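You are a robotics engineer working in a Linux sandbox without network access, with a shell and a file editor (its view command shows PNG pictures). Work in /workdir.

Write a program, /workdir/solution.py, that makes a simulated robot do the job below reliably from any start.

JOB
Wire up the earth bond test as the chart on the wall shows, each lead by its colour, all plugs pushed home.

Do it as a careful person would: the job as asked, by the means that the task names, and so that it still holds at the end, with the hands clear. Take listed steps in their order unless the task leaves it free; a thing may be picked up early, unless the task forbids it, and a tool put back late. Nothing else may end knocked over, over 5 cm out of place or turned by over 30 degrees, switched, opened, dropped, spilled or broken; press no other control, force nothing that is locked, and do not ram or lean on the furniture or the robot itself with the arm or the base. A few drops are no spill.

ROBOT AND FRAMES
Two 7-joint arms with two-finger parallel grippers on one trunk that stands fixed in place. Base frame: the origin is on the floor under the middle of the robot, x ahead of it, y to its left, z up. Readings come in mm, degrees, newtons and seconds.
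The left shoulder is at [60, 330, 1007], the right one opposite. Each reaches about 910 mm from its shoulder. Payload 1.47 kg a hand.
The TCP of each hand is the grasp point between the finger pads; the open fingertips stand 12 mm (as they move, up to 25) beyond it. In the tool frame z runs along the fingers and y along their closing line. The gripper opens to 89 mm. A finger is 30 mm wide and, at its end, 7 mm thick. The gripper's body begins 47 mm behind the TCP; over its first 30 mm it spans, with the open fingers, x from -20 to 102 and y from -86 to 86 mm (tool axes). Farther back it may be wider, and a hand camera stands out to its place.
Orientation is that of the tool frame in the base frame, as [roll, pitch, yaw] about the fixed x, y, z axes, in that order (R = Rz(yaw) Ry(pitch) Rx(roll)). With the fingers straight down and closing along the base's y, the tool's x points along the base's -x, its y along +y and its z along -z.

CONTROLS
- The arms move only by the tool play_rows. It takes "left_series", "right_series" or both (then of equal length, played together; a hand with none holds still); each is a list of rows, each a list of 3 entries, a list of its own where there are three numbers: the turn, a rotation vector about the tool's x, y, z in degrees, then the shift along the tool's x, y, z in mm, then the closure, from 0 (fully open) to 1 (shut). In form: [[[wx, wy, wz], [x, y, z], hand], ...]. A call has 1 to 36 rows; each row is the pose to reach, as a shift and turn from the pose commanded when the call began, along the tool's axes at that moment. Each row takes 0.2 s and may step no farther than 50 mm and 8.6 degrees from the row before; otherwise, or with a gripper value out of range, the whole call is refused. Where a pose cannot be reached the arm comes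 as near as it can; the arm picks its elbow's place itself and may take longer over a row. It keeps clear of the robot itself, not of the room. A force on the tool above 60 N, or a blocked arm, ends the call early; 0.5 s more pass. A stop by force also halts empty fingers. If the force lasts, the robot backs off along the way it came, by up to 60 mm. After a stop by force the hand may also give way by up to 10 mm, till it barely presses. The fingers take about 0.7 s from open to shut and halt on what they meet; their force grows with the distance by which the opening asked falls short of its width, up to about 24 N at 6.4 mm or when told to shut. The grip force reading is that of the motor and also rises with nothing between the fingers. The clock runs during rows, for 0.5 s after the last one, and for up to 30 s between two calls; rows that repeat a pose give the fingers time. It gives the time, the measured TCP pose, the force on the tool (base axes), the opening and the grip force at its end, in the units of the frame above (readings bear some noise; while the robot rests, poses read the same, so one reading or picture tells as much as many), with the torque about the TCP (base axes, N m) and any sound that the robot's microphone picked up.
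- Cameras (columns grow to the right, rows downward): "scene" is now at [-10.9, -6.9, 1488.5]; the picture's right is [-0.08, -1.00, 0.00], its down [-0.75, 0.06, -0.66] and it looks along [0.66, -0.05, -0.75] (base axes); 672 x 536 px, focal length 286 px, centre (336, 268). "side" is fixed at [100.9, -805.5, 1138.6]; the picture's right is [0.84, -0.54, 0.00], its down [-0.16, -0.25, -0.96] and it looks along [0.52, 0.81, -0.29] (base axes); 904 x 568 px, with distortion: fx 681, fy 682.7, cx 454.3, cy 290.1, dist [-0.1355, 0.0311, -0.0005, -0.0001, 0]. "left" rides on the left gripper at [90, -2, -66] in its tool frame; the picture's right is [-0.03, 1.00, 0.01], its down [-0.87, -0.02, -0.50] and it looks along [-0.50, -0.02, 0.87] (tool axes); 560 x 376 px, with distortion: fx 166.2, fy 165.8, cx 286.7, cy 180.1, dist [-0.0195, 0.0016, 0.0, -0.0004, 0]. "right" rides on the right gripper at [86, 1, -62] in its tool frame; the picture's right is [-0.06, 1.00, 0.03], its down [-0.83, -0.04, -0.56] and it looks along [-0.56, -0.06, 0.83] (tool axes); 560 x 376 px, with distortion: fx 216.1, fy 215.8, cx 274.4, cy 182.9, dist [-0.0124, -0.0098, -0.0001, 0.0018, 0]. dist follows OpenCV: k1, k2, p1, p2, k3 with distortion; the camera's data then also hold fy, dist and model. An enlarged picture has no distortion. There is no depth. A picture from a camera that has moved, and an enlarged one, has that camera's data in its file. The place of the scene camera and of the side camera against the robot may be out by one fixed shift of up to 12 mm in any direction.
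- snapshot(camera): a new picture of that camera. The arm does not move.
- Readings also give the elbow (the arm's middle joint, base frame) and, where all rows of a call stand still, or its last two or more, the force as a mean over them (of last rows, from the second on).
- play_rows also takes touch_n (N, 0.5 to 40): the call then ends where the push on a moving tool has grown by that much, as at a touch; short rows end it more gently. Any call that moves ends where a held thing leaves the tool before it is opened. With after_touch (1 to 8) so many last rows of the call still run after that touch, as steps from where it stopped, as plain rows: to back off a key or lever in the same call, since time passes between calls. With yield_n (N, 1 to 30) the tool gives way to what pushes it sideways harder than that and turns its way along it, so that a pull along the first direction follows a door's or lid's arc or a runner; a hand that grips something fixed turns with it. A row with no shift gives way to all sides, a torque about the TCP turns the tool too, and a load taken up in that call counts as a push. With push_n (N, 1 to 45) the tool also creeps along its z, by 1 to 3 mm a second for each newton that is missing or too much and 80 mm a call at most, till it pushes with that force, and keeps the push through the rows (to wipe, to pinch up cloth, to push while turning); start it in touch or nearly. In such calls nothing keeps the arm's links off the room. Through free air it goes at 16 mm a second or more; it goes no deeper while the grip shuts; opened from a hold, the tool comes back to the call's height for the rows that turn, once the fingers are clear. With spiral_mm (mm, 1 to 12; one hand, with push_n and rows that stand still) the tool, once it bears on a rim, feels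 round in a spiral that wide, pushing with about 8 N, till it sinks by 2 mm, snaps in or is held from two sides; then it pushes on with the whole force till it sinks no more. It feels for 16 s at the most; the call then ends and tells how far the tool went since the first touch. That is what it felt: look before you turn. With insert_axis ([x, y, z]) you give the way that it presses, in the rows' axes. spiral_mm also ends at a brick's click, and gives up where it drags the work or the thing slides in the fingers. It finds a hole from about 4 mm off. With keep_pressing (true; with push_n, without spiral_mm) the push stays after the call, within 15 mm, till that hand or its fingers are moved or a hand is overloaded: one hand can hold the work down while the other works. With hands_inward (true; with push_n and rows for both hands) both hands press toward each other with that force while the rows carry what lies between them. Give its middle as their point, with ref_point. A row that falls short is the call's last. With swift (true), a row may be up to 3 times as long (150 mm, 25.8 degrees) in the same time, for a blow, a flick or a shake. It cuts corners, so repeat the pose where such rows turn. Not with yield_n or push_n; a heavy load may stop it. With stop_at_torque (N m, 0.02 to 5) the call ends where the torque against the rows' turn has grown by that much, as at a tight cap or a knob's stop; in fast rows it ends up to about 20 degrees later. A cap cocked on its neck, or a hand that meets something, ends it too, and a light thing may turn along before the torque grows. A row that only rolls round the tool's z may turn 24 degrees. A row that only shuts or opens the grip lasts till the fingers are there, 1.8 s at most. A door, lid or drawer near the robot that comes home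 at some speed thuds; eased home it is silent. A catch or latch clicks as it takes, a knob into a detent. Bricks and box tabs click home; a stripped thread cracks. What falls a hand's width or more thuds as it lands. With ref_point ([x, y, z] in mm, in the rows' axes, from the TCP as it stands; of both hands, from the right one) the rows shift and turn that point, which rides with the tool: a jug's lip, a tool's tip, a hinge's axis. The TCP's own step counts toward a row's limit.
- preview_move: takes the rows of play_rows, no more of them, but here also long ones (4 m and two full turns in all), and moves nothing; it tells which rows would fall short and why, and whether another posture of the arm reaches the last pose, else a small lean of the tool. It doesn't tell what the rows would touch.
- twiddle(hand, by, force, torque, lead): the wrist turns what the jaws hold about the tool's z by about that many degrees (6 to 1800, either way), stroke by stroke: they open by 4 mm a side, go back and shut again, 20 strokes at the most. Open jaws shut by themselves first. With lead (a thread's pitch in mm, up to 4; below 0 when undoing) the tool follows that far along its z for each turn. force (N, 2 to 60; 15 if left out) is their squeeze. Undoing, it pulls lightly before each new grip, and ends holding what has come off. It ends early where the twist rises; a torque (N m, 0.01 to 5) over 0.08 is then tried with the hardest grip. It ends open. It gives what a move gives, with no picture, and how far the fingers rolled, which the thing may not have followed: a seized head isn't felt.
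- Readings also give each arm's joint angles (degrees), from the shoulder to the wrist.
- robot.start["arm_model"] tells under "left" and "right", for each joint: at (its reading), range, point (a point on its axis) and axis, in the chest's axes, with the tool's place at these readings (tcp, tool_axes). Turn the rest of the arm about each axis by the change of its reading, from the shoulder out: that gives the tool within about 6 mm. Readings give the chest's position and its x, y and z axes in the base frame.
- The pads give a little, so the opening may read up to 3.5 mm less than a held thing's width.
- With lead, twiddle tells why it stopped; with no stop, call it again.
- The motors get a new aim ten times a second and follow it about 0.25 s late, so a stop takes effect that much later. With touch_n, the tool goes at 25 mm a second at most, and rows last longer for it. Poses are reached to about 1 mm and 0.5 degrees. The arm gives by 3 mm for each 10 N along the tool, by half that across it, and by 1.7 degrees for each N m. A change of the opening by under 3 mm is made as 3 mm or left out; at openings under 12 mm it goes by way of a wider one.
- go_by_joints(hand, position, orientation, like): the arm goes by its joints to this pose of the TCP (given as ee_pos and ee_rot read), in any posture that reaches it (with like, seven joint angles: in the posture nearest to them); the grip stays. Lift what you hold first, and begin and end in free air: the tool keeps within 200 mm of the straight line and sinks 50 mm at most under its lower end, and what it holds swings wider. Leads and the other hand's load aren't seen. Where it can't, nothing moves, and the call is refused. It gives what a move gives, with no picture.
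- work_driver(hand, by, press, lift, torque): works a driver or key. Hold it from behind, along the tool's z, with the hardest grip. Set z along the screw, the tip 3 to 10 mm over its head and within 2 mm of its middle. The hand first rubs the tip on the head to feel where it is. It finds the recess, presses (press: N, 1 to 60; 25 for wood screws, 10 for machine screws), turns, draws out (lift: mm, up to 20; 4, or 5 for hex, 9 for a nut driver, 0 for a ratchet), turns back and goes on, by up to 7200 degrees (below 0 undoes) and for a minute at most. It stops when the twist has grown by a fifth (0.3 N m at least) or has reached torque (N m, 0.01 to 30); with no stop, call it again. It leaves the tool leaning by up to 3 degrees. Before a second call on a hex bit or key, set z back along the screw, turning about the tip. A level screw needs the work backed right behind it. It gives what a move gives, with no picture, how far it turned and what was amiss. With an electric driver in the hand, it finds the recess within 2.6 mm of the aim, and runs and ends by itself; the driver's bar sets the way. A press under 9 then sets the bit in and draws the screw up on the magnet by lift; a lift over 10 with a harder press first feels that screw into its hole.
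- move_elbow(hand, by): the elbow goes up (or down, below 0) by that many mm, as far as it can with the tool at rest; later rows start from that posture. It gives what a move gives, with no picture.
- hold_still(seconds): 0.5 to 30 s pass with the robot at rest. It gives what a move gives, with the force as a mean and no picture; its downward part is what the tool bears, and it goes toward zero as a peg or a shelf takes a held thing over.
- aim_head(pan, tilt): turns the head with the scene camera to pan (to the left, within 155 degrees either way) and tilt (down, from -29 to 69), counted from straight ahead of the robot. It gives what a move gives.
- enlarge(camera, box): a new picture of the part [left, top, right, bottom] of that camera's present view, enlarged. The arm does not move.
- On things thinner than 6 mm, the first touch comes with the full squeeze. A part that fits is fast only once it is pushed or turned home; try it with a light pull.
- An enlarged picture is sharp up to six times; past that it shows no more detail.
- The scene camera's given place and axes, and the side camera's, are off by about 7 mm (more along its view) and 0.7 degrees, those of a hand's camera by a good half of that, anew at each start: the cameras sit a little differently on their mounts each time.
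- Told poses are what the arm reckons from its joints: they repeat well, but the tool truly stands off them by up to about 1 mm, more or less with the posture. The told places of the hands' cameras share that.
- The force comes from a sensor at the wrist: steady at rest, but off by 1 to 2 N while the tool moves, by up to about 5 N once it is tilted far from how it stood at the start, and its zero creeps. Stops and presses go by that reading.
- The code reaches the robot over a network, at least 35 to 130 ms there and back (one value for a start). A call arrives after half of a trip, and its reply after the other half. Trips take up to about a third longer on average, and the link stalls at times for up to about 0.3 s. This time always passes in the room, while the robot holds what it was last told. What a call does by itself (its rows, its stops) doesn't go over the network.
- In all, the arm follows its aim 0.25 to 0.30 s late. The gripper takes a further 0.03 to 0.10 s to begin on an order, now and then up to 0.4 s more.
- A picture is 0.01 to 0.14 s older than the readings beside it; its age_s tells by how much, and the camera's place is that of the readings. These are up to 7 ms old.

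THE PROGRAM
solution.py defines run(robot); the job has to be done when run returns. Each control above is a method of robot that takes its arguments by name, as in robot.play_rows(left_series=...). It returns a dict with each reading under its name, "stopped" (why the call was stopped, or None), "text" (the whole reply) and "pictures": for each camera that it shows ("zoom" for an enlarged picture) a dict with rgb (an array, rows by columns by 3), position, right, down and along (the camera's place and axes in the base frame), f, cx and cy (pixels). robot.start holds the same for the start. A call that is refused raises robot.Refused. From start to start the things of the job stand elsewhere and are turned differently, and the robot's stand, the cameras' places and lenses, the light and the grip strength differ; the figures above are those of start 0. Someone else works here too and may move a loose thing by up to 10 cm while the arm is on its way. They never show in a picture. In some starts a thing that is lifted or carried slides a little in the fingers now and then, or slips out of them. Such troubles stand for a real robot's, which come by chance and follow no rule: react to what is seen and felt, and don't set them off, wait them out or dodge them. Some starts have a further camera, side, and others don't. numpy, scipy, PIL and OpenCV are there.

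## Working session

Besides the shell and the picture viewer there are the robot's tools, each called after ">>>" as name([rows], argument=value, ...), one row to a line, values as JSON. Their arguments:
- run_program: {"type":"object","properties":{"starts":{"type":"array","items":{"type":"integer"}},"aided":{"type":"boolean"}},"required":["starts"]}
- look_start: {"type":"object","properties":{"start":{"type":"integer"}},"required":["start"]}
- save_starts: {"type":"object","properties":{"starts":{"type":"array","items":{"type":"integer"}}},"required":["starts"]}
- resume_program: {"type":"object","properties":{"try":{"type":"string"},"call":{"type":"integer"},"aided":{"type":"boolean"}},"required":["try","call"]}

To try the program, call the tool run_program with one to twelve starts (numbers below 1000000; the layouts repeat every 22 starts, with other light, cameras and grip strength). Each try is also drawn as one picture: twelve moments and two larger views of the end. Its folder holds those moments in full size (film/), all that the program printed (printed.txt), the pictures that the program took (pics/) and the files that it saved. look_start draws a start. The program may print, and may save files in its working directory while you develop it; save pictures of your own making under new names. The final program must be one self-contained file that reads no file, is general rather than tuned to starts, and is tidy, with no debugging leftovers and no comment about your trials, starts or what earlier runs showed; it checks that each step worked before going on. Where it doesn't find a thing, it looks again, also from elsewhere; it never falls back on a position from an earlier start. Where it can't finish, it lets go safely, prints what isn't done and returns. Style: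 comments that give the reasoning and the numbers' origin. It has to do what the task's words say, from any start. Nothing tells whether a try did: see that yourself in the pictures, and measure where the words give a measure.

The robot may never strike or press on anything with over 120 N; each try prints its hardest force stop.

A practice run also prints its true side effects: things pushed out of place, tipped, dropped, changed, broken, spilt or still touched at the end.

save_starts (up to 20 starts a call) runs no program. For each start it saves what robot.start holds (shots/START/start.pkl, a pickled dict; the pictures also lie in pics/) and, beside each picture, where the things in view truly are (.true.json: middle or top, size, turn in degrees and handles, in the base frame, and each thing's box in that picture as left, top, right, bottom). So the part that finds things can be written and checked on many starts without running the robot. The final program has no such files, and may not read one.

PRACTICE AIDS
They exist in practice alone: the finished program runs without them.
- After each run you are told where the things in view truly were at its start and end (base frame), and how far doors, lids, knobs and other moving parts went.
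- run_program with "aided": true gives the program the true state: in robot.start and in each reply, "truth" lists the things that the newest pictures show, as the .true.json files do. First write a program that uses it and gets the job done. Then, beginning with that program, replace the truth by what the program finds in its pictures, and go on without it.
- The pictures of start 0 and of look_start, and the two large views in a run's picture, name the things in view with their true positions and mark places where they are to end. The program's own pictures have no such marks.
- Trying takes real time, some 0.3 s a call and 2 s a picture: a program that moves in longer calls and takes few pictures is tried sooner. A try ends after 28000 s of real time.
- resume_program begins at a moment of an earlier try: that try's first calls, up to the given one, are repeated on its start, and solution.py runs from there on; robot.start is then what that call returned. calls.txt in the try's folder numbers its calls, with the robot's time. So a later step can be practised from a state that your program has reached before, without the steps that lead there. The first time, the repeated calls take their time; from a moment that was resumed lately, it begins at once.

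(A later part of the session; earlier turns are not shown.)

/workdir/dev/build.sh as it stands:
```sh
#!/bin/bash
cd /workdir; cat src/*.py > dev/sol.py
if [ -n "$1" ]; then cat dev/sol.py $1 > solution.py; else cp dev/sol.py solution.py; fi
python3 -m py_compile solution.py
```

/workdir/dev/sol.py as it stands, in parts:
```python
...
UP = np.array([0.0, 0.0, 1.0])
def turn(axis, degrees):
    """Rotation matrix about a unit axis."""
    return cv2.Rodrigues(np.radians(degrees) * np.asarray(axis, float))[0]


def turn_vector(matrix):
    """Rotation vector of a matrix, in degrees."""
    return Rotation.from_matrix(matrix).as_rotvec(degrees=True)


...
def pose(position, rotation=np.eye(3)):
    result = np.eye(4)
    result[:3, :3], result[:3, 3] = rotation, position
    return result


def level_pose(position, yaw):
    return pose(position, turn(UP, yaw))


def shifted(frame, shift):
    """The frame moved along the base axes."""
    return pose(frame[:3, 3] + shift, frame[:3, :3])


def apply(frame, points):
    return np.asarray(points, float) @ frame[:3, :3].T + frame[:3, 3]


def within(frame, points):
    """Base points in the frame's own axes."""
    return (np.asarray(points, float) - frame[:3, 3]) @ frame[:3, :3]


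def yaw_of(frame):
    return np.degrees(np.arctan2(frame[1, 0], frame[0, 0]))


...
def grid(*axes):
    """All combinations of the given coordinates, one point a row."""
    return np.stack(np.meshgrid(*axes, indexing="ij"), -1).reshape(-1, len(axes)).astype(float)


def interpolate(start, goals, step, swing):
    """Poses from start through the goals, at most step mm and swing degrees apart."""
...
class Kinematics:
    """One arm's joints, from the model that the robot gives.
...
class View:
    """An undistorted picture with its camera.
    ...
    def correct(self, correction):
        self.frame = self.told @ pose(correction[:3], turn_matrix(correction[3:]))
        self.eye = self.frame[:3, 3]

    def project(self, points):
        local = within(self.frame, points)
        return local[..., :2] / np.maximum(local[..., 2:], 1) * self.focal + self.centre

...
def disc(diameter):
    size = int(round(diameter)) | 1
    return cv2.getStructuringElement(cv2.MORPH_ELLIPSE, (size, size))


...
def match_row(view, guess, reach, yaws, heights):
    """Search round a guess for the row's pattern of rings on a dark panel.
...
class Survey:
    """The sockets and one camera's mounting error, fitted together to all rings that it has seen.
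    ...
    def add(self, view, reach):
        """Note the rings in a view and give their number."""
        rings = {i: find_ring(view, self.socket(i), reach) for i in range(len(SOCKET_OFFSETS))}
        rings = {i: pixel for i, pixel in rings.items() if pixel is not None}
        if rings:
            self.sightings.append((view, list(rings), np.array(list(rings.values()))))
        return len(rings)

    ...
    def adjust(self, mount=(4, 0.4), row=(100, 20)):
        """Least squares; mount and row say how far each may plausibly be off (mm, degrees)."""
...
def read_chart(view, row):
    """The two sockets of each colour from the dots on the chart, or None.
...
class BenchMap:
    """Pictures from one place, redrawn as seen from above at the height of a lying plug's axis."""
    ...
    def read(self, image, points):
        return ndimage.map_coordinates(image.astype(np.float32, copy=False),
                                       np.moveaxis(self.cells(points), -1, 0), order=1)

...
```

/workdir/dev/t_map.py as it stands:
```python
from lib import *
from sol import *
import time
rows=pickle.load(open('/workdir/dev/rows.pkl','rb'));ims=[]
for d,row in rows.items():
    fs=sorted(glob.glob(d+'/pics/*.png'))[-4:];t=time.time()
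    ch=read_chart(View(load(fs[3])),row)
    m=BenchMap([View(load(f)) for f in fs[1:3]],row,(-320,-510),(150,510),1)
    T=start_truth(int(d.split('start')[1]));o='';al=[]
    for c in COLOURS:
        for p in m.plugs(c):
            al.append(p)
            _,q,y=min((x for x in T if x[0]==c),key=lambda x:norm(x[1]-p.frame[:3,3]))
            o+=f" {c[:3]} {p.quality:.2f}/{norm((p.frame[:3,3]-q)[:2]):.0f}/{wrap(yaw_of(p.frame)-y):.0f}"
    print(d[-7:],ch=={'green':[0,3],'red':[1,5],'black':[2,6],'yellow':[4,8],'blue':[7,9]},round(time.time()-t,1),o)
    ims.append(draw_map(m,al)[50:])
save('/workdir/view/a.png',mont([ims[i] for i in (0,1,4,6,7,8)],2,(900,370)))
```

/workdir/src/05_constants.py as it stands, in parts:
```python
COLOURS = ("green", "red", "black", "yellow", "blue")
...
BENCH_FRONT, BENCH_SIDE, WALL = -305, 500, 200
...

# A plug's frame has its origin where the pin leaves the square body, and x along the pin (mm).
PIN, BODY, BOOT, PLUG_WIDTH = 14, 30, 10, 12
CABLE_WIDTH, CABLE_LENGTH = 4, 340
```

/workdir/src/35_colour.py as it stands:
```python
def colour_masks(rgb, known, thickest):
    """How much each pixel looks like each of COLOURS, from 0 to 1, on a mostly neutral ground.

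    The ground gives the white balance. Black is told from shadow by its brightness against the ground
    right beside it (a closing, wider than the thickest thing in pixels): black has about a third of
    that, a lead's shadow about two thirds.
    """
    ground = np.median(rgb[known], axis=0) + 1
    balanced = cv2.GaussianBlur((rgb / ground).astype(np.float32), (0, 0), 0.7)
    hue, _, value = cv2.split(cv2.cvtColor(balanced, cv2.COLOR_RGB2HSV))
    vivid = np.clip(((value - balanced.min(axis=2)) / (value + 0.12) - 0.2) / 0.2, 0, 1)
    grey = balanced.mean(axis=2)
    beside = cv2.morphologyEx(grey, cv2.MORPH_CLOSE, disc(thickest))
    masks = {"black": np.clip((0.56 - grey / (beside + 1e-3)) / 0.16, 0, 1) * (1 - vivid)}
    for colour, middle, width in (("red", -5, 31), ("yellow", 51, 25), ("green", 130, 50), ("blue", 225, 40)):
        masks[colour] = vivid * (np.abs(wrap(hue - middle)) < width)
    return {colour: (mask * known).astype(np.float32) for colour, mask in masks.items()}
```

```bash
cd /workdir && cat > src/25_hand.py <<'E'
FULL_GAP = 89
FINGER_TIP, FINGER_HALF, FINGER_END = 25.2, 15, 7       # tip beyond the TCP at a small gap, by touch


def hand_pose(position, yaw=0.0, lean=0.0, roll=0.0):
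    """Fingers down, the camera behind them as seen along the yaw. A lean takes the wrist back."""
    return pose(position, turn(UP, yaw) @ turn([1, 0, 0], roll) @ turn([0, 1, 0], -lean) @ np.diag([-1.0, 1, -1]))


def grip(lean):
    """The tool in a frame on a lying plug's axis, with the fingertips' lower corners on the bench."""
    sine, cosine = np.sin(np.radians(lean)), np.cos(np.radians(lean))
    height = FINGER_TIP * cosine + FINGER_HALF * abs(sine) - PLUG_WIDTH / 2
    return hand_pose([-FINGER_TIP * sine, 0, height], lean=lean)


@functools.cache
def hand_points(gap):
    """Points all over the hand in the tool's frame, from the maker's figures and side-on pictures."""
    levels = (-200, -77, -47, -46, -36, -20, 0, FINGER_TIP)
    front = (-50, -35, -20, -20, -20, -17, -15, -15)
    half_width = gap / 2 + np.array([45, 54, 48, 44, 34, 19, 11, FINGER_END])
    points = [grid(np.linspace(20, 115, 6), np.linspace(-30, 30, 4), [-50, -75, -100])]     # the camera
    for z in np.r_[-200:-47:17, -47:FINGER_TIP:12]:
        x, y = np.interp(z, levels, front), np.interp(z, levels, half_width)
        points.append(grid(np.linspace(x, -x, 3), np.linspace(-y, y, 7), [z]))
    return np.vstack(points)


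def clearance(points, boxes):
    """Least distance from points to boxes, 0 if one is inside."""
    points = points.reshape(-1, 1, 3)
    return norm(np.maximum(np.maximum(boxes[:, 0] - points, points - boxes[:, 1]), 0), axis=2).min()


E
cat > src/60_arm.py <<'E'
# ---------------------------------------------------------------- moving and looking

class Trouble(Exception):
    """A step didn't work; the message says which."""


class Camera:
    """A camera with what it has learnt of the sockets and of its own mounting."""

    def __init__(self, robot, name):
        self.robot, self.name = robot, name
        self.whole = View(robot.start["pictures"][name])
        self.survey = Survey(np.eye(4))

    def look(self, points):
        """An enlarged view, free of distortion, that just holds the points."""
        self.whole.correct(self.survey.correction)
        pixels = np.clip(self.whole.project(points), 0, self.whole.size)
        low, high = pixels.min(axis=0), pixels.max(axis=0)
        size = self.whole.size * max(1 / 6, *((high - low) / self.whole.size))
        corner = np.clip((low + high - size) / 2, 0, self.whole.size - size)
        reply = self.robot.enlarge(camera=self.name, box=[int(edge) for edge in np.r_[corner, corner + size]])
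        return View(reply["pictures"]["zoom"], self.survey.correction)


class Head(Camera):
    def __init__(self, robot):
        super().__init__(robot, "scene")

    def aim(self, pan, tilt):
        self.robot.aim_head(pan=float(pan), tilt=float(tilt))
        self.whole = View(self.robot.snapshot(camera="scene")["pictures"]["scene"])


class Arm(Camera):
    """One arm with its hand's camera, moved by poses in the base frame."""

    def __init__(self, robot, side):
        super().__init__(robot, side)
        self.kinematics = Kinematics(robot.start, side)
        self.outward = self.kinematics.outward
        self.mount = None
        self.note(robot.start)
        self.aim, self.closure = self.tool, 0.0
        self.parked = False

    def note(self, reply):
        side = self.name
        self.tool = pose(reply[side + "_ee_pos"],
                         Rotation.from_euler("xyz", reply[side + "_ee_rot"], degrees=True).as_matrix())
        self.gap = reply[side + "_finger_gap"]
        self.force = np.array(reply[side + "_force"])
        self.joints = np.array(reply[side + "_joint angles"])
        self.heard = " ".join(line for line in reply["text"].splitlines() if line.startswith("heard"))
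        if self.mount is None:
            self.mount = inv(self.tool) @ self.whole.told
        self.whole.told = self.tool @ self.mount

    def move(self, *goals, gap=None, speed=200, rest=0, touch=None):
        """Go straight through the goals (mm/s), then rest that many rows. False if a force ended it."""
        if gap is not None:
            self.closure = 1 - gap / FULL_GAP
        poses = interpolate(self.aim, goals or [self.aim], 0.2 * speed, 7.5)
        poses += poses[-1:] * rest
        for first in range(0, len(poses), 36):
            part = poses[first:first + 36]
            steps = [inv(self.aim) @ goal for goal in part]
            arguments = {self.name + "_series": [[turn_vector(step[:3, :3]).tolist(), step[:3, 3].tolist(),
                                                  self.closure] for step in steps]}
            if touch:
                arguments["touch_n"] = touch
            reply = self.robot.play_rows(**arguments)
            self.note(reply)
            self.aim, self.parked = part[-1], False
            if reply["stopped"]:
                self.aim = self.tool
                return False
        return True

    def settle(self, goal):
        """In free air: take out what is left between the measured pose and the goal."""
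        self.aim = self.tool
        self.move(goal, speed=30, rest=2)

    def travel(self, goal, posture=None):
        """Go by the joints to a pose well above the bench."""
        posture = self.kinematics.posture(goal) if posture is None else posture
        if posture is None:
            raise Trouble(f"the {self.name} arm can't reach")
        reply = self.robot.go_by_joints(
            hand=self.name, position=goal[:3, 3].tolist(), like=posture.tolist(),
            orientation=Rotation.from_matrix(goal[:3, :3]).as_euler("xyz", degrees=True).tolist())
        self.note(reply)
        self.aim, self.parked = self.tool, False
        if reply["stopped"] or norm(self.tool[:3, 3] - goal[:3, 3]) > 10:
            raise Trouble(f"the {self.name} arm was stopped on its way")

    def park(self):
        """Out to the side: clear of the bench, the other arm and the head's view."""
        if not self.parked:
            self.travel(hand_pose([330, 560 * self.outward, 1060], 55 * self.outward))
            self.parked = True


E
cat > src/65_calibrate.py <<'E'
# ---------------------------------------------------------------- finding the work

def locate_row(head):
    """A first fix of the sockets from the head, which takes them to be about at a bench's height."""
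    for pan, tilt in ((3, 48), (25, 42), (-20, 42), (3, 30)):
        head.aim(pan, tilt)
        share, row = match_row(head.whole, level_pose([0, 0, 785], pan) @ pose([700, 0, 0]), (220, 350),
                               np.arange(-30, 30.1, 1.5), [0])
        if share > 0.45:
            share, row = match_row(head.look(apply(row, grid([0], [-290, 290], [0]))), row, (50, 30),
                                   np.arange(-2, 2.1, 0.5), np.arange(-24, 25, 6))
            if share > 0.6:
                return row
    raise Trouble("the sockets weren't found")


def look_at_chart(head, row):
    for pan, tilt in ((3, 48), (8, 30), (-8, 36)):
        head.aim(pan, tilt)
        wiring = read_chart(head.look(apply(row, grid([WALL], [-330, 330], [60, 330]))), row)
        if wiring:
            return wiring
    raise Trouble("the chart couldn't be read")


# The tool's place in the row's frame, then its yaw, lean and roll, for the left arm. The camera's
# mounting error can only be told from the sockets' place if the hand turns about all three axes.
SURVEY_POSES = (((-85, 170, 70), 25, 10, 0), ((-110, 120, 85), 10, 15, 25), ((-105, 60, 85), 5, 35, 0),
                ((-95, -10, 75), 40, 10, 0), ((-110, -20, 85), 10, 15, -25), ((-75, -40, 60), 0, 8, 0),
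                ((-75, -160, 60), 0, 8, 0), ((-75, 80, 60), 0, 8, 0), ((-75, 190, 60), 0, 8, 0))


def survey_by_hand(arm, row):
    """Measure the sockets, and the camera's mounting, from several sides."""
    side = arm.outward
    for across in (100, 0, 200):
        arm.travel(row @ hand_pose([-160, side * across, TRAVEL_HEIGHT], side * 10, 15))
        view = arm.look(apply(row, grid([0], side * np.array([-180, 280]), [-40, 40])))
        share, closer = match_row(view, row, (45, 35), np.arange(-3, 3.1, 0.5), np.arange(-30, 31, 3))
        arm.survey = Survey(closer)
        if share > 0.3 and arm.survey.add(view, 6) >= 4:
            break
    else:
        raise Trouble(f"the {arm.name} hand didn't find the sockets")
    arm.survey.adjust()
    for (x, y, z), yaw, lean, roll in SURVEY_POSES:
        goal = arm.survey.row @ hand_pose([x, side * y, z], side * yaw, lean, side * roll)
        if arm.kinematics.posture(goal, arm.joints[6]) is not None and arm.move(goal, rest=2):
            middle = y - x * np.tan(np.radians(yaw)) + z * np.tan(np.radians(roll))
            view = arm.look(apply(arm.survey.row, grid([0], side * (middle + np.array([-130, 130])), [-20, 20])))
            if arm.survey.add(view, 10):
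                arm.survey.adjust()
    arm.move(arm.survey.row @ hand_pose([-120, side * 190, TRAVEL_HEIGHT], side * 10))
    misses = norm(arm.survey.misses(), axis=1)
    if len(misses) < 15 or np.median(misses) > 0.5:
        raise Trouble(f"the {arm.name} hand couldn't measure the sockets")


def calibrate_head(head, rough, row):
    """Find the head camera's mounting error from the sockets, whose place a hand has measured."""
    head.aim(np.degrees(np.arctan2(row[1, 3], row[0, 3])) / 2, 50)
    survey = Survey(rough)
    for middle in (-140, 140):
        view = head.look(apply(rough, grid([0], [middle - 160, middle + 160], [0])))
        survey.add(view, 8)
    survey.row = row
    if survey.sightings:
        survey.adjust(mount=(6, 0.6), row=(0.01, 0.001))
    head.survey = survey


E
python3 - <<'E'
import re
p='/workdir/src/05_constants.py';s=open(p).read()
s=s.replace('''
# A plug's frame''','''# Joint moves may sink by 50 mm; from this height of the tool the fingers still clear the instruments.
TRAVEL_HEIGHT = 160

# A plug's frame''')
open(p,'w').write(s)
p='/workdir/src/35_colour.py';s=open(p).read()
s=s.replace('''    masks = {"black": np.clip((0.56 - grey / (beside + 1e-3)) / 0.16, 0, 1) * (1 - vivid)}''','''    # Taking each pixel's darkest neighbour makes up for blurred edges and glints on a plug's corners.
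    darkness = cv2.erode(grey, disc(3)) / (beside + 1e-3)
    masks = {"black": np.clip((0.54 - darkness) / 0.12, 0, 1) * (1 - cv2.dilate(vivid, disc(3)))}''')
open(p,'w').write(s)
E
cat > dev/tail_look.py <<'E'
def run(robot):
    import pickle,time
    np.set_printoptions(precision=2,suppress=True,linewidth=200)
    head=Head(robot);arms=[Arm(robot,'left'),Arm(robot,'right')]
    for a in arms: a.park()
    rough=locate_row(head);w=look_at_chart(head,rough)
    D={'rough':rough}
    for a in arms:
        survey_by_hand(a,rough);a.park()
        m=norm(a.survey.misses(),axis=1)
        print(a.name,[len(s[1]) for s in a.survey.sightings],np.median(m).round(2),m.max().round(2),a.survey.row[:3,3],yaw_of(a.survey.row).round(2))
        D[a.name]=(a.survey.row,a.survey.correction,a.survey.deviations)
    row=arms[0].survey.row
    calibrate_head(head,rough,row);print('head',[len(s[1]) for s in head.survey.sightings],head.survey.correction,rough[:3,3])
    D['head']=head.survey.correction
    vs=[head.look(apply(row,grid([BENCH_FRONT,120],[s*-60,s*BENCH_SIDE],[-43]))) for s in (1,-1)]
    dump=lambda v:dict(rgb=v.rgb.astype(np.uint8),f=v.focal,cx=v.centre[0]+.5,cy=v.centre[1]+.5,position=v.frame[:3,3],right=v.frame[:3,0],down=v.frame[:3,1],along=v.frame[:3,2])
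    D['hv']=[dump(v) for v in vs];D['truth']=robot.snapshot(camera='scene').get('truth');D['looks']=[]
    m=BenchMap(vs,row,(-320,-510),(150,510),1)
    plugs=[p for c in COLOURS for p in m.plugs(c)]
    for a in arms:
        for p in plugs:
            if (p.frame[1,3]>0)!=(a.outward>0): continue
            c=within(a.survey.row,p.course[4]);vv=[];tt=[]
            for k,(d,lean) in enumerate((([60,0],-10),([-20,70*a.outward],0))):
                for back in (0,30,60,90):
                    g=a.survey.row@hand_pose([c[0]+d[0]-back,c[1]+d[1],TRAVEL_HEIGHT if k==0 else 125],0,lean)
                    if a.kinematics.posture(g) is not None: break
                else: print('no look',c);continue
                if back: print('back',back,g[:3,3])
                if k==0: a.travel(g);a.move(shifted(g,[0,0,-30]),gap=24,rest=1)
                else: a.move(g,rest=1)
                vv.append(dump(a.look(apply(a.survey.row,c+(grid([-70,70],[-70,70],[0]) if k==0 else grid([-130,60],[-120,120],[0]))))));tt.append(a.tool)
            a.move(shifted(a.aim,[0,0,35]))
            D['looks'].append((a.name,p.colour,p.frame,vv,tt))
        a.park()
    D['truth2']=robot.snapshot(camera='scene').get('truth')
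    pickle.dump(D,open('looks.pkl','wb'))
E
dev/build.sh dev/tail_look.py && cd dev && python3 t_map.py | cut -c1-220
```

```text
_start1 True 1.6  gre 0.66/2/-3 gre 0.64/4/0 red 0.84/5/-1 red 0.81/8/-5 bla 0.82/9/1 bla 0.75/15/-4 yel 0.84/15/-3 yel 0.76/12/-3 blu 0.73/19/-9 blu 0.71/18/0
start10 True 1.4  gre 0.77/22/-6 gre 0.76/19/4 red 0.89/20/3 red 0.88/21/-2 bla 0.94/21/-4 bla 0.89/20/2 yel 0.96/19/-4 yel 0.92/19/0 blu 0.82/27/-6 blu 0.77/23/1
start12 True 1.6  gre 0.76/22/3 gre 0.67/23/-2 red 0.91/19/3 red 0.84/17/-3 bla 0.97/15/1 bla 0.87/16/-3 yel 0.89/16/2 yel 0.89/15/-4 blu 0.79/15/-4 blu 0.74/14/1
start14 True 1.5  gre 0.73/21/5 gre 0.72/20/1 red 0.89/16/5 red 0.87/13/-3 bla 0.95/16/3 bla 0.88/14/2 yel 0.92/12/-1 yel 0.88/13/1 blu 0.77/12/-3 blu 0.73/11/1
start16 True 2.1  gre 0.73/3/-2 gre 0.64/5/5 red 0.91/2/-3 red 0.85/2/2 bla 0.99/3/-3 bla 0.98/3/0 yel 0.91/6/-3 yel 0.85/7/-1 blu 0.74/7/4 blu 0.67/9/0
_start2 True 1.5  gre 0.70/9/4 gre 0.68/11/3 red 0.80/14/-4 red 0.76/13/1 bla 0.98/12/-3 bla 0.98/11/1 yel 0.82/15/0 yel 0.81/16/-3 blu 0.82/15/3 blu 0.73/16/-5
start20 True 2.1  gre 0.81/9/2 gre 0.78/8/-5 red 0.91/9/2 red 0.89/8/-2 bla 0.86/11/4 bla 0.71/10/-2 yel 0.96/11/2 yel 0.94/10/0 blu 0.81/9/1 blu 0.78/9/-2
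start21 True 2.2  gre 0.73/18/5 gre 0.71/18/0 red 0.88/19/1 red 0.84/18/-3 bla 0.79/19/-3 bla 0.75/20/1 yel 0.93/20/3 yel 0.88/20/-3 blu 0.89/1/-19 blu 0.86/23/-3
_start3 True 1.6  gre 0.71/3/6 gre 0.71/2/-5 red 0.83/5/5 red 0.83/3/-2 bla 0.83/1/-1 bla 0.76/2/1 bla 0.35/302/-45 yel 0.90/4/2 yel 0.87/1/-5 blu 0.81/1/-2 blu 0.77/4/5
_start4 True 1.4  gre 0.72/11/6 gre 0.68/13/0 red 0.84/16/3 red 0.80/15/1 bla 0.91/17/-3 bla 0.91/16/2 yel 0.93/21/0 yel 0.91/22/-2 blu 0.76/23/-3 blu 0.76/22/2
_start5 True 1.5  gre 0.76/13/3 gre 0.72/11/-3 red 0.85/9/6 red 0.82/10/-1 bla 0.88/9/-2 bla 0.63/9/3 yel 0.92/6/1 yel 0.89/5/6 blu 0.80/6/-4 blu 0.74/6/2
_start9 True 1.5  gre 0.70/7/3 gre 0.69/6/0 red 0.84/4/-3 red 0.79/5/0 bla 0.89/2/-3 bla 0.83/2/2 yel 0.91/2/3 yel 0.90/3/-1 blu 0.73/4/-3 blu 0.70/4/1
```

>>> run_program(starts=[0,1,2,3,4,5,9,10,12,16,20,21], aided=true)

```text
start 0: the program ran to its end; ended at 130 s after 114 calls; force stops 0; side effects: none; picture: runs/008_start0/film.png
truly, at the start (base frame, mm): green lead middle [530.0, 266.0, 745.0]; green plug middle [632.0, 310.0, 749.0], turned -88.0 degrees; green plug middle [634.0, 247.0, 749.0], turned -73.0 degrees; red lead middle [477.0, 22.0, 747.0]; red plug middle [566.0, 113.0, 749.0], turned -55.0 degrees; red plug middle [564.0, 25.0, 749.0], turned -76.0 degrees; black lead middle [462.0, -78.0, 746.0]; black plug middle [522.0, -85.0, 749.0], turned -133.0 degrees; black plug middle [576.0, -158.0, 749.0], turned -114.0 degrees; yellow lead middle [469.0, -253.0, 745.0]; yellow plug middle [600.0, -282.0, 749.0], turned -116.0 degrees; yellow plug middle [522.0, -324.0, 749.0], turned -104.0 degrees; blue lead middle [547.0, -410.0, 745.0]; blue plug middle [683.0, -395.0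, 749.0], turned -96.0 degrees; blue plug middle [615.0, -445.0, 749.0], turned -86.0 degrees
truly, at the end (base frame, mm): green lead middle [530.0, 266.0, 745.0]; green plug middle [632.0, 310.0, 749.0], turned -88.0 degrees; green plug middle [634.0, 247.0, 749.0], turned -73.0 degrees; red lead middle [477.0, 22.0, 747.0]; red plug middle [566.0, 113.0, 749.0], turned -55.0 degrees; red plug middle [564.0, 25.0, 749.0], turned -76.0 degrees; black lead middle [462.0, -78.0, 746.0]; black plug middle [522.0, -85.0, 749.0], turned -133.0 degrees; black plug middle [576.0, -158.0, 749.0], turned -114.0 degrees; yellow lead middle [469.0, -253.0, 745.0]; yellow plug middle [600.0, -282.0, 749.0], turned -116.0 degrees; yellow plug middle [522.0, -324.0, 749.0], turned -104.0 degrees; blue lead middle [547.0, -410.0, 745.0]; blue plug middle [683.0, -395.0, 749.0], turned -96.0 degrees; blue plug middle [615.0, -445.0, 749.0], turned -86.0 degrees; round brush middle [441.0, -676.0, 793.0], turned -44.0 degrees
left [9, 2, 2, 4, 4, 5, 4, 4, 2] 0.1 0.39 [693.95 -81.58 785.25] -0.3
right [9, 3, 3, 5, 5, 4, 3, 1, 3, 3] 0.11 0.27 [693.51 -81.88 785.73] -0.25
head [7, 5] [-1.56 -2.12  9.24  0.27 -0.1  -0.48] [683.4 -83.  785. ]
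back 60 [ 676.32 -392.99  945.73]

start 1: the program ran to its end; ended at 139 s after 117 calls; force stops 0; side effects: none; picture: runs/008_start1/film.png
truly, at the start (base frame, mm): green lead middle [446.0, 297.0, 734.0]; green plug middle [487.0, 259.0, 738.0], turned -160.0 degrees; green plug middle [551.0, 226.0, 738.0], turned -99.0 degrees; red lead middle [518.0, 34.0, 735.0]; red plug middle [611.0, 66.0, 738.0], turned -83.0 degrees; red plug middle [628.0, 40.0, 738.0], turned -75.0 degrees; black lead middle [568.0, -37.0, 736.0]; black plug middle [632.0, -50.0, 738.0], turned -137.0 degrees; black plug middle [682.0, -117.0, 738.0], turned -128.0 degrees; yellow lead middle [513.0, -135.0, 735.0]; yellow plug middle [630.0, -136.0, 738.0], turned -65.0 degrees; yellow plug middle [579.0, -205.0, 738.0], turned -133.0 degrees; blue lead middle [657.0, -445.0, 734.0]; blue plug middle [704.0, -335.0, 738.0], turned -28.0 degrees; blue plug middle [747.0, -393.0, 738.0], turned -31.0 degrees
truly, at the end (base frame, mm): green lead middle [446.0, 297.0, 734.0]; green plug middle [487.0, 259.0, 738.0], turned -160.0 degrees; green plug middle [551.0, 226.0, 738.0], turned -99.0 degrees; red lead middle [518.0, 34.0, 735.0]; red plug middle [611.0, 66.0, 738.0], turned -83.0 degrees; red plug middle [628.0, 40.0, 738.0], turned -75.0 degrees; black lead middle [568.0, -37.0, 736.0]; black plug middle [632.0, -50.0, 738.0], turned -137.0 degrees; black plug middle [682.0, -117.0, 738.0], turned -128.0 degrees; yellow lead middle [513.0, -135.0, 735.0]; yellow plug middle [630.0, -136.0, 738.0], turned -65.0 degrees; yellow plug middle [579.0, -205.0, 738.0], turned -133.0 degrees; blue lead middle [657.0, -445.0, 734.0]; blue plug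 middle [704.0, -335.0, 738.0], turned -28.0 degrees; blue plug middle [747.0, -393.0, 738.0], turned -31.0 degrees; card cover middle [447.0, 695.0, 746.0], turned -100.0 degrees
left [8, 3, 2, 4, 4, 5, 5, 3, 2] 0.17 0.37 [687.46 -13.71 774.16] 6.12
right [9, 3, 3, 5, 5, 4, 4, 2, 4, 3] 0.16 0.41 [688.24 -14.31 775.5 ] 6.11
head [7, 6] [ 1.29 -1.49  8.23  0.19 -0.27 -1.32] [675.59 -15.41 773.  ]
back 30 [633.46  67.84 934.16]
back 60 [620.49  38.94 934.16]
back 60 [626.95 -44.73 935.5 ]
back 90 [ 644.35 -113.26  935.5 ]
back 30 [ 652.42 -135.5   935.5 ]
back 60 [ 700.79 -341.39  935.5 ]
no look [  13.08 -389.14  -38.34]

start 2: the program ran to its end; ended at 138 s after 120 calls; force stops 0; side effects: none; picture: runs/008_start2/film.png
truly, at the start (base frame, mm): green lead middle [423.0, 368.0, 745.0]; green plug middle [549.0, 371.0, 748.0], turned -102.0 degrees; green plug middle [490.0, 275.0, 748.0], turned -131.0 degrees; red lead middle [378.0, 125.0, 746.0]; red plug middle [412.0, 212.0, 748.0], turned -17.0 degrees; red plug middle [450.0, 209.0, 748.0], turned -38.0 degrees; black lead middle [418.0, 102.0, 745.0]; black plug middle [485.0, 138.0, 748.0], turned -75.0 degrees; black plug middle [547.0, 124.0, 748.0], turned -77.0 degrees; yellow lead middle [413.0, -123.0, 745.0]; yellow plug middle [499.0, -49.0, 748.0], turned -52.0 degrees; yellow plug middle [515.0, -106.0, 748.0], turned -63.0 degrees; blue lead middle [508.0, -219.0, 745.0]; blue plug middle [586.0, -222.0, 748.0], turned -115.0 degrees; blue plug middle [629.0, -260.0, 748.0], turned -103.0 degrees
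truly, at the end (base frame, mm): green lead middle [423.0, 368.0, 745.0]; green plug middle [549.0, 371.0, 748.0], turned -102.0 degrees; green plug middle [490.0, 275.0, 748.0], turned -131.0 degrees; red lead middle [378.0, 125.0, 746.0]; red plug middle [412.0, 212.0, 748.0], turned -17.0 degrees; red plug middle [450.0, 209.0, 748.0], turned -38.0 degrees; black lead middle [418.0, 102.0, 745.0]; black plug middle [485.0, 138.0, 748.0], turned -75.0 degrees; black plug middle [547.0, 124.0, 748.0], turned -77.0 degrees; yellow lead middle [413.0, -123.0, 745.0]; yellow plug middle [499.0, -49.0, 748.0], turned -52.0 degrees; yellow plug middle [515.0, -106.0, 748.0], turned -63.0 degrees; blue lead middle [508.0, -219.0, 745.0]; blue plug middle [586.0, -222.0, 748.0], turned -115.0 degrees; blue plug middle [629.0, -260.0, 748.0], turned -103.0 degrees; round brush middle [409.0, -528.0, 792.0], turned -147.0 degrees
left [8, 3, 3, 5, 5, 5, 4, 3, 3, 3] 0.11 0.33 [629.89  91.26 784.52] 3.23
right [8, 3, 3, 5, 5, 4, 4, 3, 3] 0.11 0.27 [630.36  90.27 784.38] 3.26
head [6, 5] [ -5.16   1.15 -10.65  -0.13  -0.18   0.5 ] [642.46  87.31 779.  ]

start 3: the program ran to its end; ended at 144 s after 128 calls; force stops 0; side effects: none; picture: runs/008_start3/film.png
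truly, at the start (base frame, mm): green lead middle [444.0, 284.0, 750.0]; green plug middle [551.0, 359.0, 754.0], turned -72.0 degrees; green plug middle [521.0, 264.0, 754.0], turned -41.0 degrees; red lead middle [498.0, 144.0, 756.0]; red plug middle [525.0, 87.0, 754.0], turned -171.0 degrees; red plug middle [591.0, 65.0, 755.0], turned -132.0 degrees; black lead middle [461.0, -75.0, 750.0]; black plug middle [551.0, -14.0, 754.0], turned -71.0 degrees; black plug middle [569.0, -67.0, 754.0], turned -71.0 degrees; yellow lead middle [378.0, -53.0, 751.0]; yellow plug middle [441.0, -65.0, 754.0], turned -148.0 degrees; yellow plug middle [482.0, -93.0, 754.0], turned -83.0 degrees; blue lead middle [510.0, -276.0, 750.0]; blue plug middle [568.0, -318.0, 754.0], turned -157.0 degrees; blue plug middle [576.0, -394.0, 754.0], turned -152.0 degrees
truly, at the end (base frame, mm): green lead middle [444.0, 284.0, 750.0]; green plug middle [551.0, 359.0, 754.0], turned -72.0 degrees; green plug middle [521.0, 264.0, 754.0], turned -41.0 degrees; red lead middle [498.0, 144.0, 756.0]; red plug middle [525.0, 87.0, 754.0], turned -171.0 degrees; red plug middle [591.0, 65.0, 755.0], turned -132.0 degrees; black lead middle [461.0, -75.0, 750.0]; black plug middle [551.0, -14.0, 754.0], turned -71.0 degrees; black plug middle [569.0, -67.0, 754.0], turned -71.0 degrees; yellow lead middle [378.0, -53.0, 751.0]; yellow plug middle [441.0, -65.0, 754.0], turned -148.0 degrees; yellow plug middle [482.0, -93.0, 754.0], turned -83.0 degrees; blue lead middle [510.0, -276.0, 750.0]; blue plug middle [568.0, -318.0, 754.0], turned -157.0 degrees; blue plug middle [576.0, -394.0, 754.0], turned -152.0 degrees; round brush middle [398.0, -632.0, 797.0], turned -87.0 degrees
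left [7, 3, 3, 5, 4, 5, 4, 2, 3, 3] 0.2 0.6 [620.42 -15.99 790.95] 3.41
right [9, 3, 3, 5, 5, 5, 3, 1, 3, 3] 0.31 0.87 [620.73 -16.08 791.23] 3.29
head [6, 5] [ 4.86  0.06 -3.24 -0.03 -0.18 -0.17] [631.65 -14.55 779.  ]
back 60 [ 693.82 -326.43  951.23]

start 4: the program ran to its end; ended at 134 s after 120 calls; force stops 0; side effects: none; picture: runs/008_start4/film.png
truly, at the start (base frame, mm): green lead middle [357.0, 411.0, 741.0]; green plug middle [439.0, 481.0, 744.0], turned -64.0 degrees; green plug middle [463.0, 431.0, 744.0], turned -64.0 degrees; red lead middle [361.0, 340.0, 743.0]; red plug middle [476.0, 387.0, 745.0], turned -113.0 degrees; red plug middle [456.0, 290.0, 744.0], turned -91.0 degrees; black lead middle [430.0, 213.0, 741.0]; black plug middle [554.0, 245.0, 744.0], turned -84.0 degrees; black plug middle [512.0, 145.0, 744.0], turned -125.0 degrees; yellow lead middle [459.0, -61.0, 741.0]; yellow plug middle [577.0, -21.0, 744.0], turned -86.0 degrees; yellow plug middle [546.0, -82.0, 744.0], turned -78.0 degrees; blue lead middle [465.0, -253.0, 741.0]; blue plug middle [507.0, -138.0, 744.0], turned -26.0 degrees; blue plug middle [592.0, -248.0, 744.0], turned -79.0 degrees
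truly, at the end (base frame, mm): green lead middle [357.0, 411.0, 741.0]; green plug middle [439.0, 481.0, 744.0], turned -64.0 degrees; green plug middle [463.0, 431.0, 744.0], turned -64.0 degrees; red lead middle [361.0, 340.0, 743.0]; red plug middle [476.0, 387.0, 745.0], turned -113.0 degrees; red plug middle [456.0, 290.0, 744.0], turned -91.0 degrees; black lead middle [430.0, 213.0, 741.0]; black plug middle [554.0, 245.0, 744.0], turned -84.0 degrees; black plug middle [512.0, 145.0, 744.0], turned -125.0 degrees; yellow lead middle [459.0, -61.0, 741.0]; yellow plug middle [577.0, -21.0, 744.0], turned -86.0 degrees; yellow plug middle [546.0, -82.0, 744.0], turned -78.0 degrees; blue lead middle [465.0, -253.0, 741.0]; blue plug middle [507.0, -138.0, 744.0], turned -26.0 degrees; blue plug middle [592.0, -248.0, 744.0], turned -79.0 degrees; round brush middle [395.0, -588.0, 788.0], turned -67.0 degrees
left [8, 2, 2, 4, 4, 5, 5, 3, 4, 3] 0.16 0.45 [596.62 121.1  781.73] 2.99
right [8, 3, 3, 5, 5, 4, 3, 4, 3] 0.1 0.26 [596.95 121.29 781.6 ] 3.18
head [6, 5] [ -2.16   2.66 -16.49  -0.43   0.32   0.64] [614.35 125.24 767.  ]

start 5: the program ran to its end; ended at 139 s after 122 calls; force stops 0; side effects: none; picture: runs/008_start5/film.png
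truly, at the start (base frame, mm): green lead middle [464.0, 326.0, 752.0]; green plug middle [563.0, 306.0, 756.0], turned -97.0 degrees; green plug middle [550.0, 280.0, 756.0], turned -103.0 degrees; red lead middle [485.0, 163.0, 752.0]; red plug middle [594.0, 147.0, 756.0], turned -134.0 degrees; red plug middle [566.0, 84.0, 756.0], turned -111.0 degrees; black lead middle [361.0, 3.0, 753.0]; black plug middle [475.0, 10.0, 756.0], turned -111.0 degrees; black plug middle [441.0, -12.0, 756.0], turned -74.0 degrees; yellow lead middle [353.0, -94.0, 753.0]; yellow plug middle [437.0, -158.0, 756.0], turned -128.0 degrees; yellow plug middle [402.0, -180.0, 756.0], turned -127.0 degrees; blue lead middle [343.0, -297.0, 752.0]; blue plug middle [481.0, -263.0, 756.0], turned -104.0 degrees; blue plug middle [410.0, -378.0, 756.0], turned -110.0 degrees
truly, at the end (base frame, mm): green lead middle [464.0, 326.0, 752.0]; green plug middle [563.0, 306.0, 756.0], turned -97.0 degrees; green plug middle [550.0, 280.0, 756.0], turned -103.0 degrees; red lead middle [485.0, 163.0, 752.0]; red plug middle [594.0, 147.0, 756.0], turned -134.0 degrees; red plug middle [566.0, 84.0, 756.0], turned -111.0 degrees; black lead middle [361.0, 3.0, 753.0]; black plug middle [475.0, 10.0, 756.0], turned -111.0 degrees; black plug middle [441.0, -12.0, 756.0], turned -74.0 degrees; yellow lead middle [353.0, -94.0, 753.0]; yellow plug middle [437.0, -158.0, 756.0], turned -128.0 degrees; yellow plug middle [402.0, -180.0, 756.0], turned -127.0 degrees; blue lead middle [343.0, -297.0, 752.0]; blue plug middle [481.0, -263.0, 756.0], turned -104.0 degrees; blue plug middle [410.0, -378.0, 756.0], turned -110.0 degrees; cleaner bottle middle [421.0, -571.0, 803.0], turned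 -59.0 degrees
left [8, 3, 3, 5, 5, 5, 3, 2, 2, 3] 0.16 0.53 [604.77 -12.08 792.55] -4.32
right [8, 3, 3, 5, 5, 4, 3, 1, 2, 3] 0.09 0.18 [603.72 -12.67 792.75] -4.45
head [6, 5] [-1.76 -3.06  0.27  0.52  0.02  0.36] [600.02 -10.74 779.  ]

start 9: the program ran to its end; ended at 146 s after 120 calls; force stops 0; side effects: none; picture: runs/008_start9/film.png
truly, at the start (base frame, mm): green lead middle [452.0, 518.0, 734.0]; green plug middle [547.0, 536.0, 738.0], turned -139.0 degrees; green plug middle [545.0, 463.0, 738.0], turned -92.0 degrees; red lead middle [517.0, 247.0, 734.0]; red plug middle [575.0, 376.0, 738.0], turned -32.0 degrees; red plug middle [627.0, 242.0, 738.0], turned -53.0 degrees; black lead middle [496.0, 197.0, 736.0]; black plug middle [598.0, 109.0, 738.0], turned -132.0 degrees; black plug middle [510.0, 116.0, 738.0], turned -165.0 degrees; yellow lead middle [534.0, -36.0, 734.0]; yellow plug middle [645.0, -44.0, 738.0], turned -111.0 degrees; yellow plug middle [618.0, -107.0, 738.0], turned -103.0 degrees; blue lead middle [430.0, -264.0, 731.0]; blue plug middle [505.0, -160.0, 738.0], turned -55.0 degrees; blue plug middle [517.0, -243.0, 738.0], turned -47.0 degrees
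truly, at the end (base frame, mm): green lead middle [452.0, 518.0, 734.0]; green plug middle [547.0, 536.0, 738.0], turned -139.0 degrees; green plug middle [545.0, 463.0, 738.0], turned -92.0 degrees; red lead middle [517.0, 247.0, 734.0]; red plug middle [575.0, 376.0, 738.0], turned -32.0 degrees; red plug middle [627.0, 242.0, 738.0], turned -53.0 degrees; black lead middle [496.0, 197.0, 736.0]; black plug middle [598.0, 109.0, 738.0], turned -132.0 degrees; black plug middle [510.0, 116.0, 738.0], turned -165.0 degrees; yellow lead middle [534.0, -36.0, 734.0]; yellow plug middle [645.0, -44.0, 738.0], turned -111.0 degrees; yellow plug middle [618.0, -107.0, 738.0], turned -103.0 degrees; blue lead middle [430.0, -264.0, 731.0]; blue plug middle [505.0, -160.0, 738.0], turned -55.0 degrees; blue plug middle [517.0, -243.0, 738.0], turned -47.0 degrees; round brush middle [499.0, -548.0, 787.0], turned -87.0 degrees
left [8, 2, 2, 4, 4, 4, 5, 3, 3, 2] 0.23 0.81 [695.43 114.18 774.56] 5.4
right [8, 3, 3, 5, 5, 5, 4, 4, 3] 0.29 0.96 [694.81 112.89 776.1 ] 5.65
head [7, 6] [-0.2  -0.25 -1.22  0.06 -0.2  -0.58] [690.51 113.7  773.  ]
back 60 [638.17 -40.91 936.1 ]
back 30 [ 640.86 -101.96  936.1 ]

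start 10: the program ran to its end; ended at 141 s after 110 calls; force stops 0; side effects: none; picture: runs/008_start10/film.png
truly, at the start (base frame, mm): green lead middle [492.0, 507.0, 744.0]; green plug middle [558.0, 578.0, 747.0], turned -70.0 degrees; green plug middle [604.0, 540.0, 747.0], turned -40.0 degrees; red lead middle [536.0, 392.0, 745.0]; red plug middle [640.0, 445.0, 747.0], turned -101.0 degrees; red plug middle [646.0, 327.0, 747.0], turned -104.0 degrees; black lead middle [558.0, 46.0, 744.0]; black plug middle [633.0, 74.0, 747.0], turned -96.0 degrees; black plug middle [676.0, 57.0, 747.0], turned -76.0 degrees; yellow lead middle [447.0, 103.0, 743.0]; yellow plug middle [560.0, 165.0, 747.0], turned -56.0 degrees; yellow plug middle [534.0, 74.0, 747.0], turned -86.0 degrees; blue lead middle [647.0, -221.0, 744.0]; blue plug middle [732.0, -161.0, 747.0], turned -83.0 degrees; blue plug middle [764.0, -224.0, 747.0], turned -66.0 degrees
truly, at the end (base frame, mm): green lead middle [492.0, 507.0, 744.0]; green plug middle [558.0, 578.0, 747.0], turned -70.0 degrees; green plug middle [604.0, 540.0, 747.0], turned -40.0 degrees; red lead middle [536.0, 392.0, 745.0]; red plug middle [640.0, 445.0, 747.0], turned -101.0 degrees; red plug middle [646.0, 327.0, 747.0], turned -104.0 degrees; black lead middle [558.0, 46.0, 744.0]; black plug middle [633.0, 74.0, 747.0], turned -96.0 degrees; black plug middle [676.0, 57.0, 747.0], turned -76.0 degrees; yellow lead middle [447.0, 103.0, 743.0]; yellow plug middle [560.0, 165.0, 747.0], turned -56.0 degrees; yellow plug middle [534.0, 74.0, 747.0], turned -86.0 degrees; blue lead middle [647.0, -221.0, 744.0]; blue plug middle [732.0, -161.0, 747.0], turned -83.0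 degrees; blue plug middle [764.0, -224.0, 747.0], turned -66.0 degrees; round brush middle [585.0, -557.0, 795.0], turned -65.0 degrees
left [7, 2, 3, 5, 5, 5, 4, 2, 3, 3] 0.09 0.25 [718.91 176.85 784.27] 6.67
right [8, 3, 3, 5, 4, 4, 4] 0.13 0.31 [718.73 176.58 784.42] 6.67
head [6, 6] [-6.37  0.43  1.   -0.1  -0.62 -0.63] [721.83 154.66 791.  ]
back 90 [638.75  53.23 944.27]
back 30 [655.09  77.68 944.27]
no look [  -8.65 -404.91  -37.15]
no look [ -33.78 -337.04  -37.15]

start 12: the program ran to its end; ended at 143 s after 120 calls; force stops 0; side effects: none; picture: runs/008_start12/film.png
truly, at the start (base frame, mm): green lead middle [570.0, 324.0, 745.0]; green plug middle [618.0, 399.0, 748.0], turned -89.0 degrees; green plug middle [718.0, 332.0, 748.0], turned -56.0 degrees; red lead middle [459.0, 180.0, 745.0]; red plug middle [569.0, 237.0, 748.0], turned -87.0 degrees; red plug middle [549.0, 176.0, 748.0], turned -51.0 degrees; black lead middle [480.0, -16.0, 746.0]; black plug middle [539.0, 56.0, 748.0], turned -71.0 degrees; black plug middle [593.0, 0.0, 748.0], turned -81.0 degrees; yellow lead middle [485.0, -93.0, 745.0]; yellow plug middle [597.0, -34.0, 748.0], turned -70.0 degrees; yellow plug middle [580.0, -114.0, 748.0], turned -76.0 degrees; blue lead middle [484.0, -297.0, 745.0]; blue plug middle [576.0, -233.0, 748.0], turned -57.0 degrees; blue plug middle [588.0, -326.0, 748.0], turned -74.0 degrees
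truly, at the end (base frame, mm): green lead middle [570.0, 324.0, 745.0]; green plug middle [618.0, 399.0, 748.0], turned -89.0 degrees; green plug middle [718.0, 332.0, 748.0], turned -56.0 degrees; red lead middle [459.0, 180.0, 745.0]; red plug middle [569.0, 237.0, 748.0], turned -87.0 degrees; red plug middle [549.0, 176.0, 748.0], turned -51.0 degrees; black lead middle [480.0, -16.0, 746.0]; black plug middle [539.0, 56.0, 748.0], turned -71.0 degrees; black plug middle [593.0, 0.0, 748.0], turned -81.0 degrees; yellow lead middle [485.0, -93.0, 745.0]; yellow plug middle [597.0, -34.0, 748.0], turned -70.0 degrees; yellow plug middle [580.0, -114.0, 748.0], turned -76.0 degrees; blue lead middle [484.0, -297.0, 745.0]; blue plug middle [576.0, -233.0, 748.0], turned -57.0 degrees; blue plug middle [588.0, -326.0, 748.0], turned -74.0 degrees; round brush middle [557.0, -672.0, 792.0], turned -128.0 degrees
left [8, 2, 2, 4, 4, 5, 4, 2, 2] 0.07 0.2 [683.73  -5.61 784.71] 5.13
right [8, 3, 3, 5, 5, 5, 4, 3, 4, 3] 0.23 0.91 [683.73  -5.88 784.66] 5.22
head [7, 6] [ 0.42  1.44 -5.91 -0.14  0.51  0.  ] [690.18   0.47 779.  ]
back 90 [681.6  326.27 944.71]
back 30 [613.76   2.1  944.71]
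back 30 [619.3  -34.88 944.66]

start 16: the program ran to its end; ended at 141 s after 120 calls; force stops 0; side effects: none; picture: runs/008_start16/film.png
truly, at the start (base frame, mm): green lead middle [586.0, 442.0, 733.0]; green plug middle [694.0, 520.0, 737.0], turned -73.0 degrees; green plug middle [684.0, 413.0, 737.0], turned -56.0 degrees; red lead middle [444.0, 263.0, 733.0]; red plug middle [532.0, 243.0, 737.0], turned -114.0 degrees; red plug middle [550.0, 225.0, 737.0], turned -97.0 degrees; black lead middle [467.0, -12.0, 733.0]; black plug middle [587.0, 40.0, 737.0], turned -70.0 degrees; black plug middle [554.0, -22.0, 737.0], turned -83.0 degrees; yellow lead middle [474.0, -178.0, 733.0]; yellow plug middle [581.0, -144.0, 737.0], turned -75.0 degrees; yellow plug middle [578.0, -242.0, 737.0], turned -109.0 degrees; blue lead middle [431.0, -163.0, 735.0]; blue plug middle [460.0, -174.0, 737.0], turned 174.0 degrees; blue plug middle [513.0, -292.0, 737.0], turned -166.0 degrees
truly, at the end (base frame, mm): green lead middle [586.0, 442.0, 733.0]; green plug middle [694.0, 520.0, 737.0], turned -73.0 degrees; green plug middle [684.0, 413.0, 737.0], turned -56.0 degrees; red lead middle [444.0, 263.0, 733.0]; red plug middle [532.0, 243.0, 737.0], turned -114.0 degrees; red plug middle [550.0, 225.0, 737.0], turned -97.0 degrees; black lead middle [467.0, -12.0, 733.0]; black plug middle [587.0, 40.0, 737.0], turned -70.0 degrees; black plug middle [554.0, -22.0, 737.0], turned -83.0 degrees; yellow lead middle [474.0, -178.0, 733.0]; yellow plug middle [581.0, -144.0, 737.0], turned -75.0 degrees; yellow plug middle [578.0, -242.0, 737.0], turned -109.0 degrees; blue lead middle [431.0, -163.0, 735.0]; blue plug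 middle [460.0, -174.0, 737.0], turned 174.0 degrees; blue plug middle [513.0, -292.0, 737.0], turned -166.0 degrees; round brush middle [354.0, -631.0, 783.0], turned -59.0 degrees
left [8, 3, 3, 5, 5, 5, 4, 2, 3, 3] 0.14 0.5 [638.56  55.5  773.53] -3.12
right [8, 3, 3, 5, 5, 5, 3, 3, 3] 0.15 0.45 [637.94  56.54 774.09] -3.14
head [6, 5] [-1.15  0.56 -0.23 -0.08 -0.01  0.43] [644.88  54.6  761.  ]
back 60 [676.79 409.07 933.53]
back 90 [655.38 518.99 933.53]

start 20: the program ran to its end; ended at 137 s after 120 calls; force stops 0; side effects: none; picture: runs/008_start20/film.png
truly, at the start (base frame, mm): green lead middle [405.0, 313.0, 737.0]; green plug middle [454.0, 435.0, 741.0], turned -50.0 degrees; green plug middle [526.0, 322.0, 741.0], turned -49.0 degrees; red lead middle [372.0, 160.0, 740.0]; red plug middle [492.0, 156.0, 742.0], turned -74.0 degrees; red plug middle [450.0, 172.0, 741.0], turned -82.0 degrees; black lead middle [427.0, 98.0, 738.0]; black plug middle [552.0, 60.0, 741.0], turned -120.0 degrees; black plug middle [511.0, 58.0, 741.0], turned -106.0 degrees; yellow lead middle [385.0, -7.0, 737.0]; yellow plug middle [512.0, 15.0, 741.0], turned -82.0 degrees; yellow plug middle [456.0, -47.0, 741.0], turned -88.0 degrees; blue lead middle [345.0, -239.0, 736.0]; blue plug middle [464.0, -158.0, 741.0], turned -57.0 degrees; blue plug middle [422.0, -267.0, 741.0], turned -82.0 degrees
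truly, at the end (base frame, mm): green lead middle [405.0, 313.0, 737.0]; green plug middle [454.0, 435.0, 741.0], turned -50.0 degrees; green plug middle [526.0, 322.0, 741.0], turned -49.0 degrees; red lead middle [372.0, 160.0, 740.0]; red plug middle [492.0, 156.0, 742.0], turned -74.0 degrees; red plug middle [450.0, 172.0, 741.0], turned -82.0 degrees; black lead middle [427.0, 98.0, 738.0]; black plug middle [552.0, 60.0, 741.0], turned -120.0 degrees; black plug middle [511.0, 58.0, 741.0], turned -106.0 degrees; yellow lead middle [385.0, -7.0, 737.0]; yellow plug middle [512.0, 15.0, 741.0], turned -82.0 degrees; yellow plug middle [456.0, -47.0, 741.0], turned -88.0 degrees; blue lead middle [345.0, -239.0, 736.0]; blue plug middle [464.0, -158.0, 741.0], turned -57.0 degrees; blue plug middle [422.0, -267.0, 741.0], turned -82.0 degrees; round brush middle [438.0, -498.0, 787.0], turned -145.0 degrees
left [8, 3, 2, 4, 5, 5, 4, 2, 3, 2] 0.12 0.27 [621.28  97.37 777.47] 1.91
right [8, 3, 3, 5, 5, 5, 3, 4, 4] 0.15 0.36 [620.39  97.91 777.79] 1.9
head [6, 5] [  3.72  -0.62 -11.2    0.17   0.34   0.27] [622.22 104.97 767.  ]

start 21: the program ran to its end; ended at 143 s after 120 calls; force stops 0; side effects: none; picture: runs/008_start21/film.png
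truly, at the start (base frame, mm): green lead middle [510.0, 316.0, 751.0]; green plug middle [575.0, 391.0, 754.0], turned -87.0 degrees; green plug middle [648.0, 298.0, 754.0], turned -80.0 degrees; red lead middle [443.0, 49.0, 751.0]; red plug middle [557.0, 133.0, 754.0], turned -71.0 degrees; red plug middle [530.0, 37.0, 754.0], turned -47.0 degrees; black lead middle [435.0, -118.0, 751.0]; black plug middle [499.0, -31.0, 754.0], turned -51.0 degrees; black plug middle [534.0, -74.0, 754.0], turned -51.0 degrees; yellow lead middle [454.0, -193.0, 753.0]; yellow plug middle [560.0, -186.0, 754.0], turned -113.0 degrees; yellow plug middle [550.0, -215.0, 754.0], turned -81.0 degrees; blue lead middle [525.0, -435.0, 751.0]; blue plug middle [629.0, -476.0, 754.0], turned -128.0 degrees; blue plug middle [605.0, -483.0, 754.0], turned -111.0 degrees
truly, at the end (base frame, mm): green lead middle [510.0, 316.0, 751.0]; green plug middle [575.0, 391.0, 754.0], turned -87.0 degrees; green plug middle [648.0, 298.0, 754.0], turned -80.0 degrees; red lead middle [443.0, 49.0, 751.0]; red plug middle [557.0, 133.0, 754.0], turned -71.0 degrees; red plug middle [530.0, 37.0, 754.0], turned -47.0 degrees; black lead middle [435.0, -118.0, 751.0]; black plug middle [499.0, -31.0, 754.0], turned -51.0 degrees; black plug middle [534.0, -74.0, 754.0], turned -51.0 degrees; yellow lead middle [454.0, -193.0, 753.0]; yellow plug middle [560.0, -186.0, 754.0], turned -113.0 degrees; yellow plug middle [550.0, -215.0, 754.0], turned -81.0 degrees; blue lead middle [525.0, -435.0, 751.0]; blue plug middle [629.0, -476.0, 754.0], turned -128.0 degrees; blue plug middle [605.0, -483.0, 754.0], turned -111.0 degrees; round brush middle [465.0, -724.0, 798.0], turned -33.0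 degrees
left [9, 3, 3, 5, 5, 5, 5, 3, 3] 0.09 0.25 [631.25 -84.11 791.85] 1.35
right [9, 3, 3, 5, 5, 5, 4, 2, 3, 3] 0.29 0.72 [632.23 -83.94 791.28] 1.45
head [6, 6] [ 2.22 -4.24 11.81  0.63 -0.19 -0.16] [604.04 -86.04 797.  ]
```

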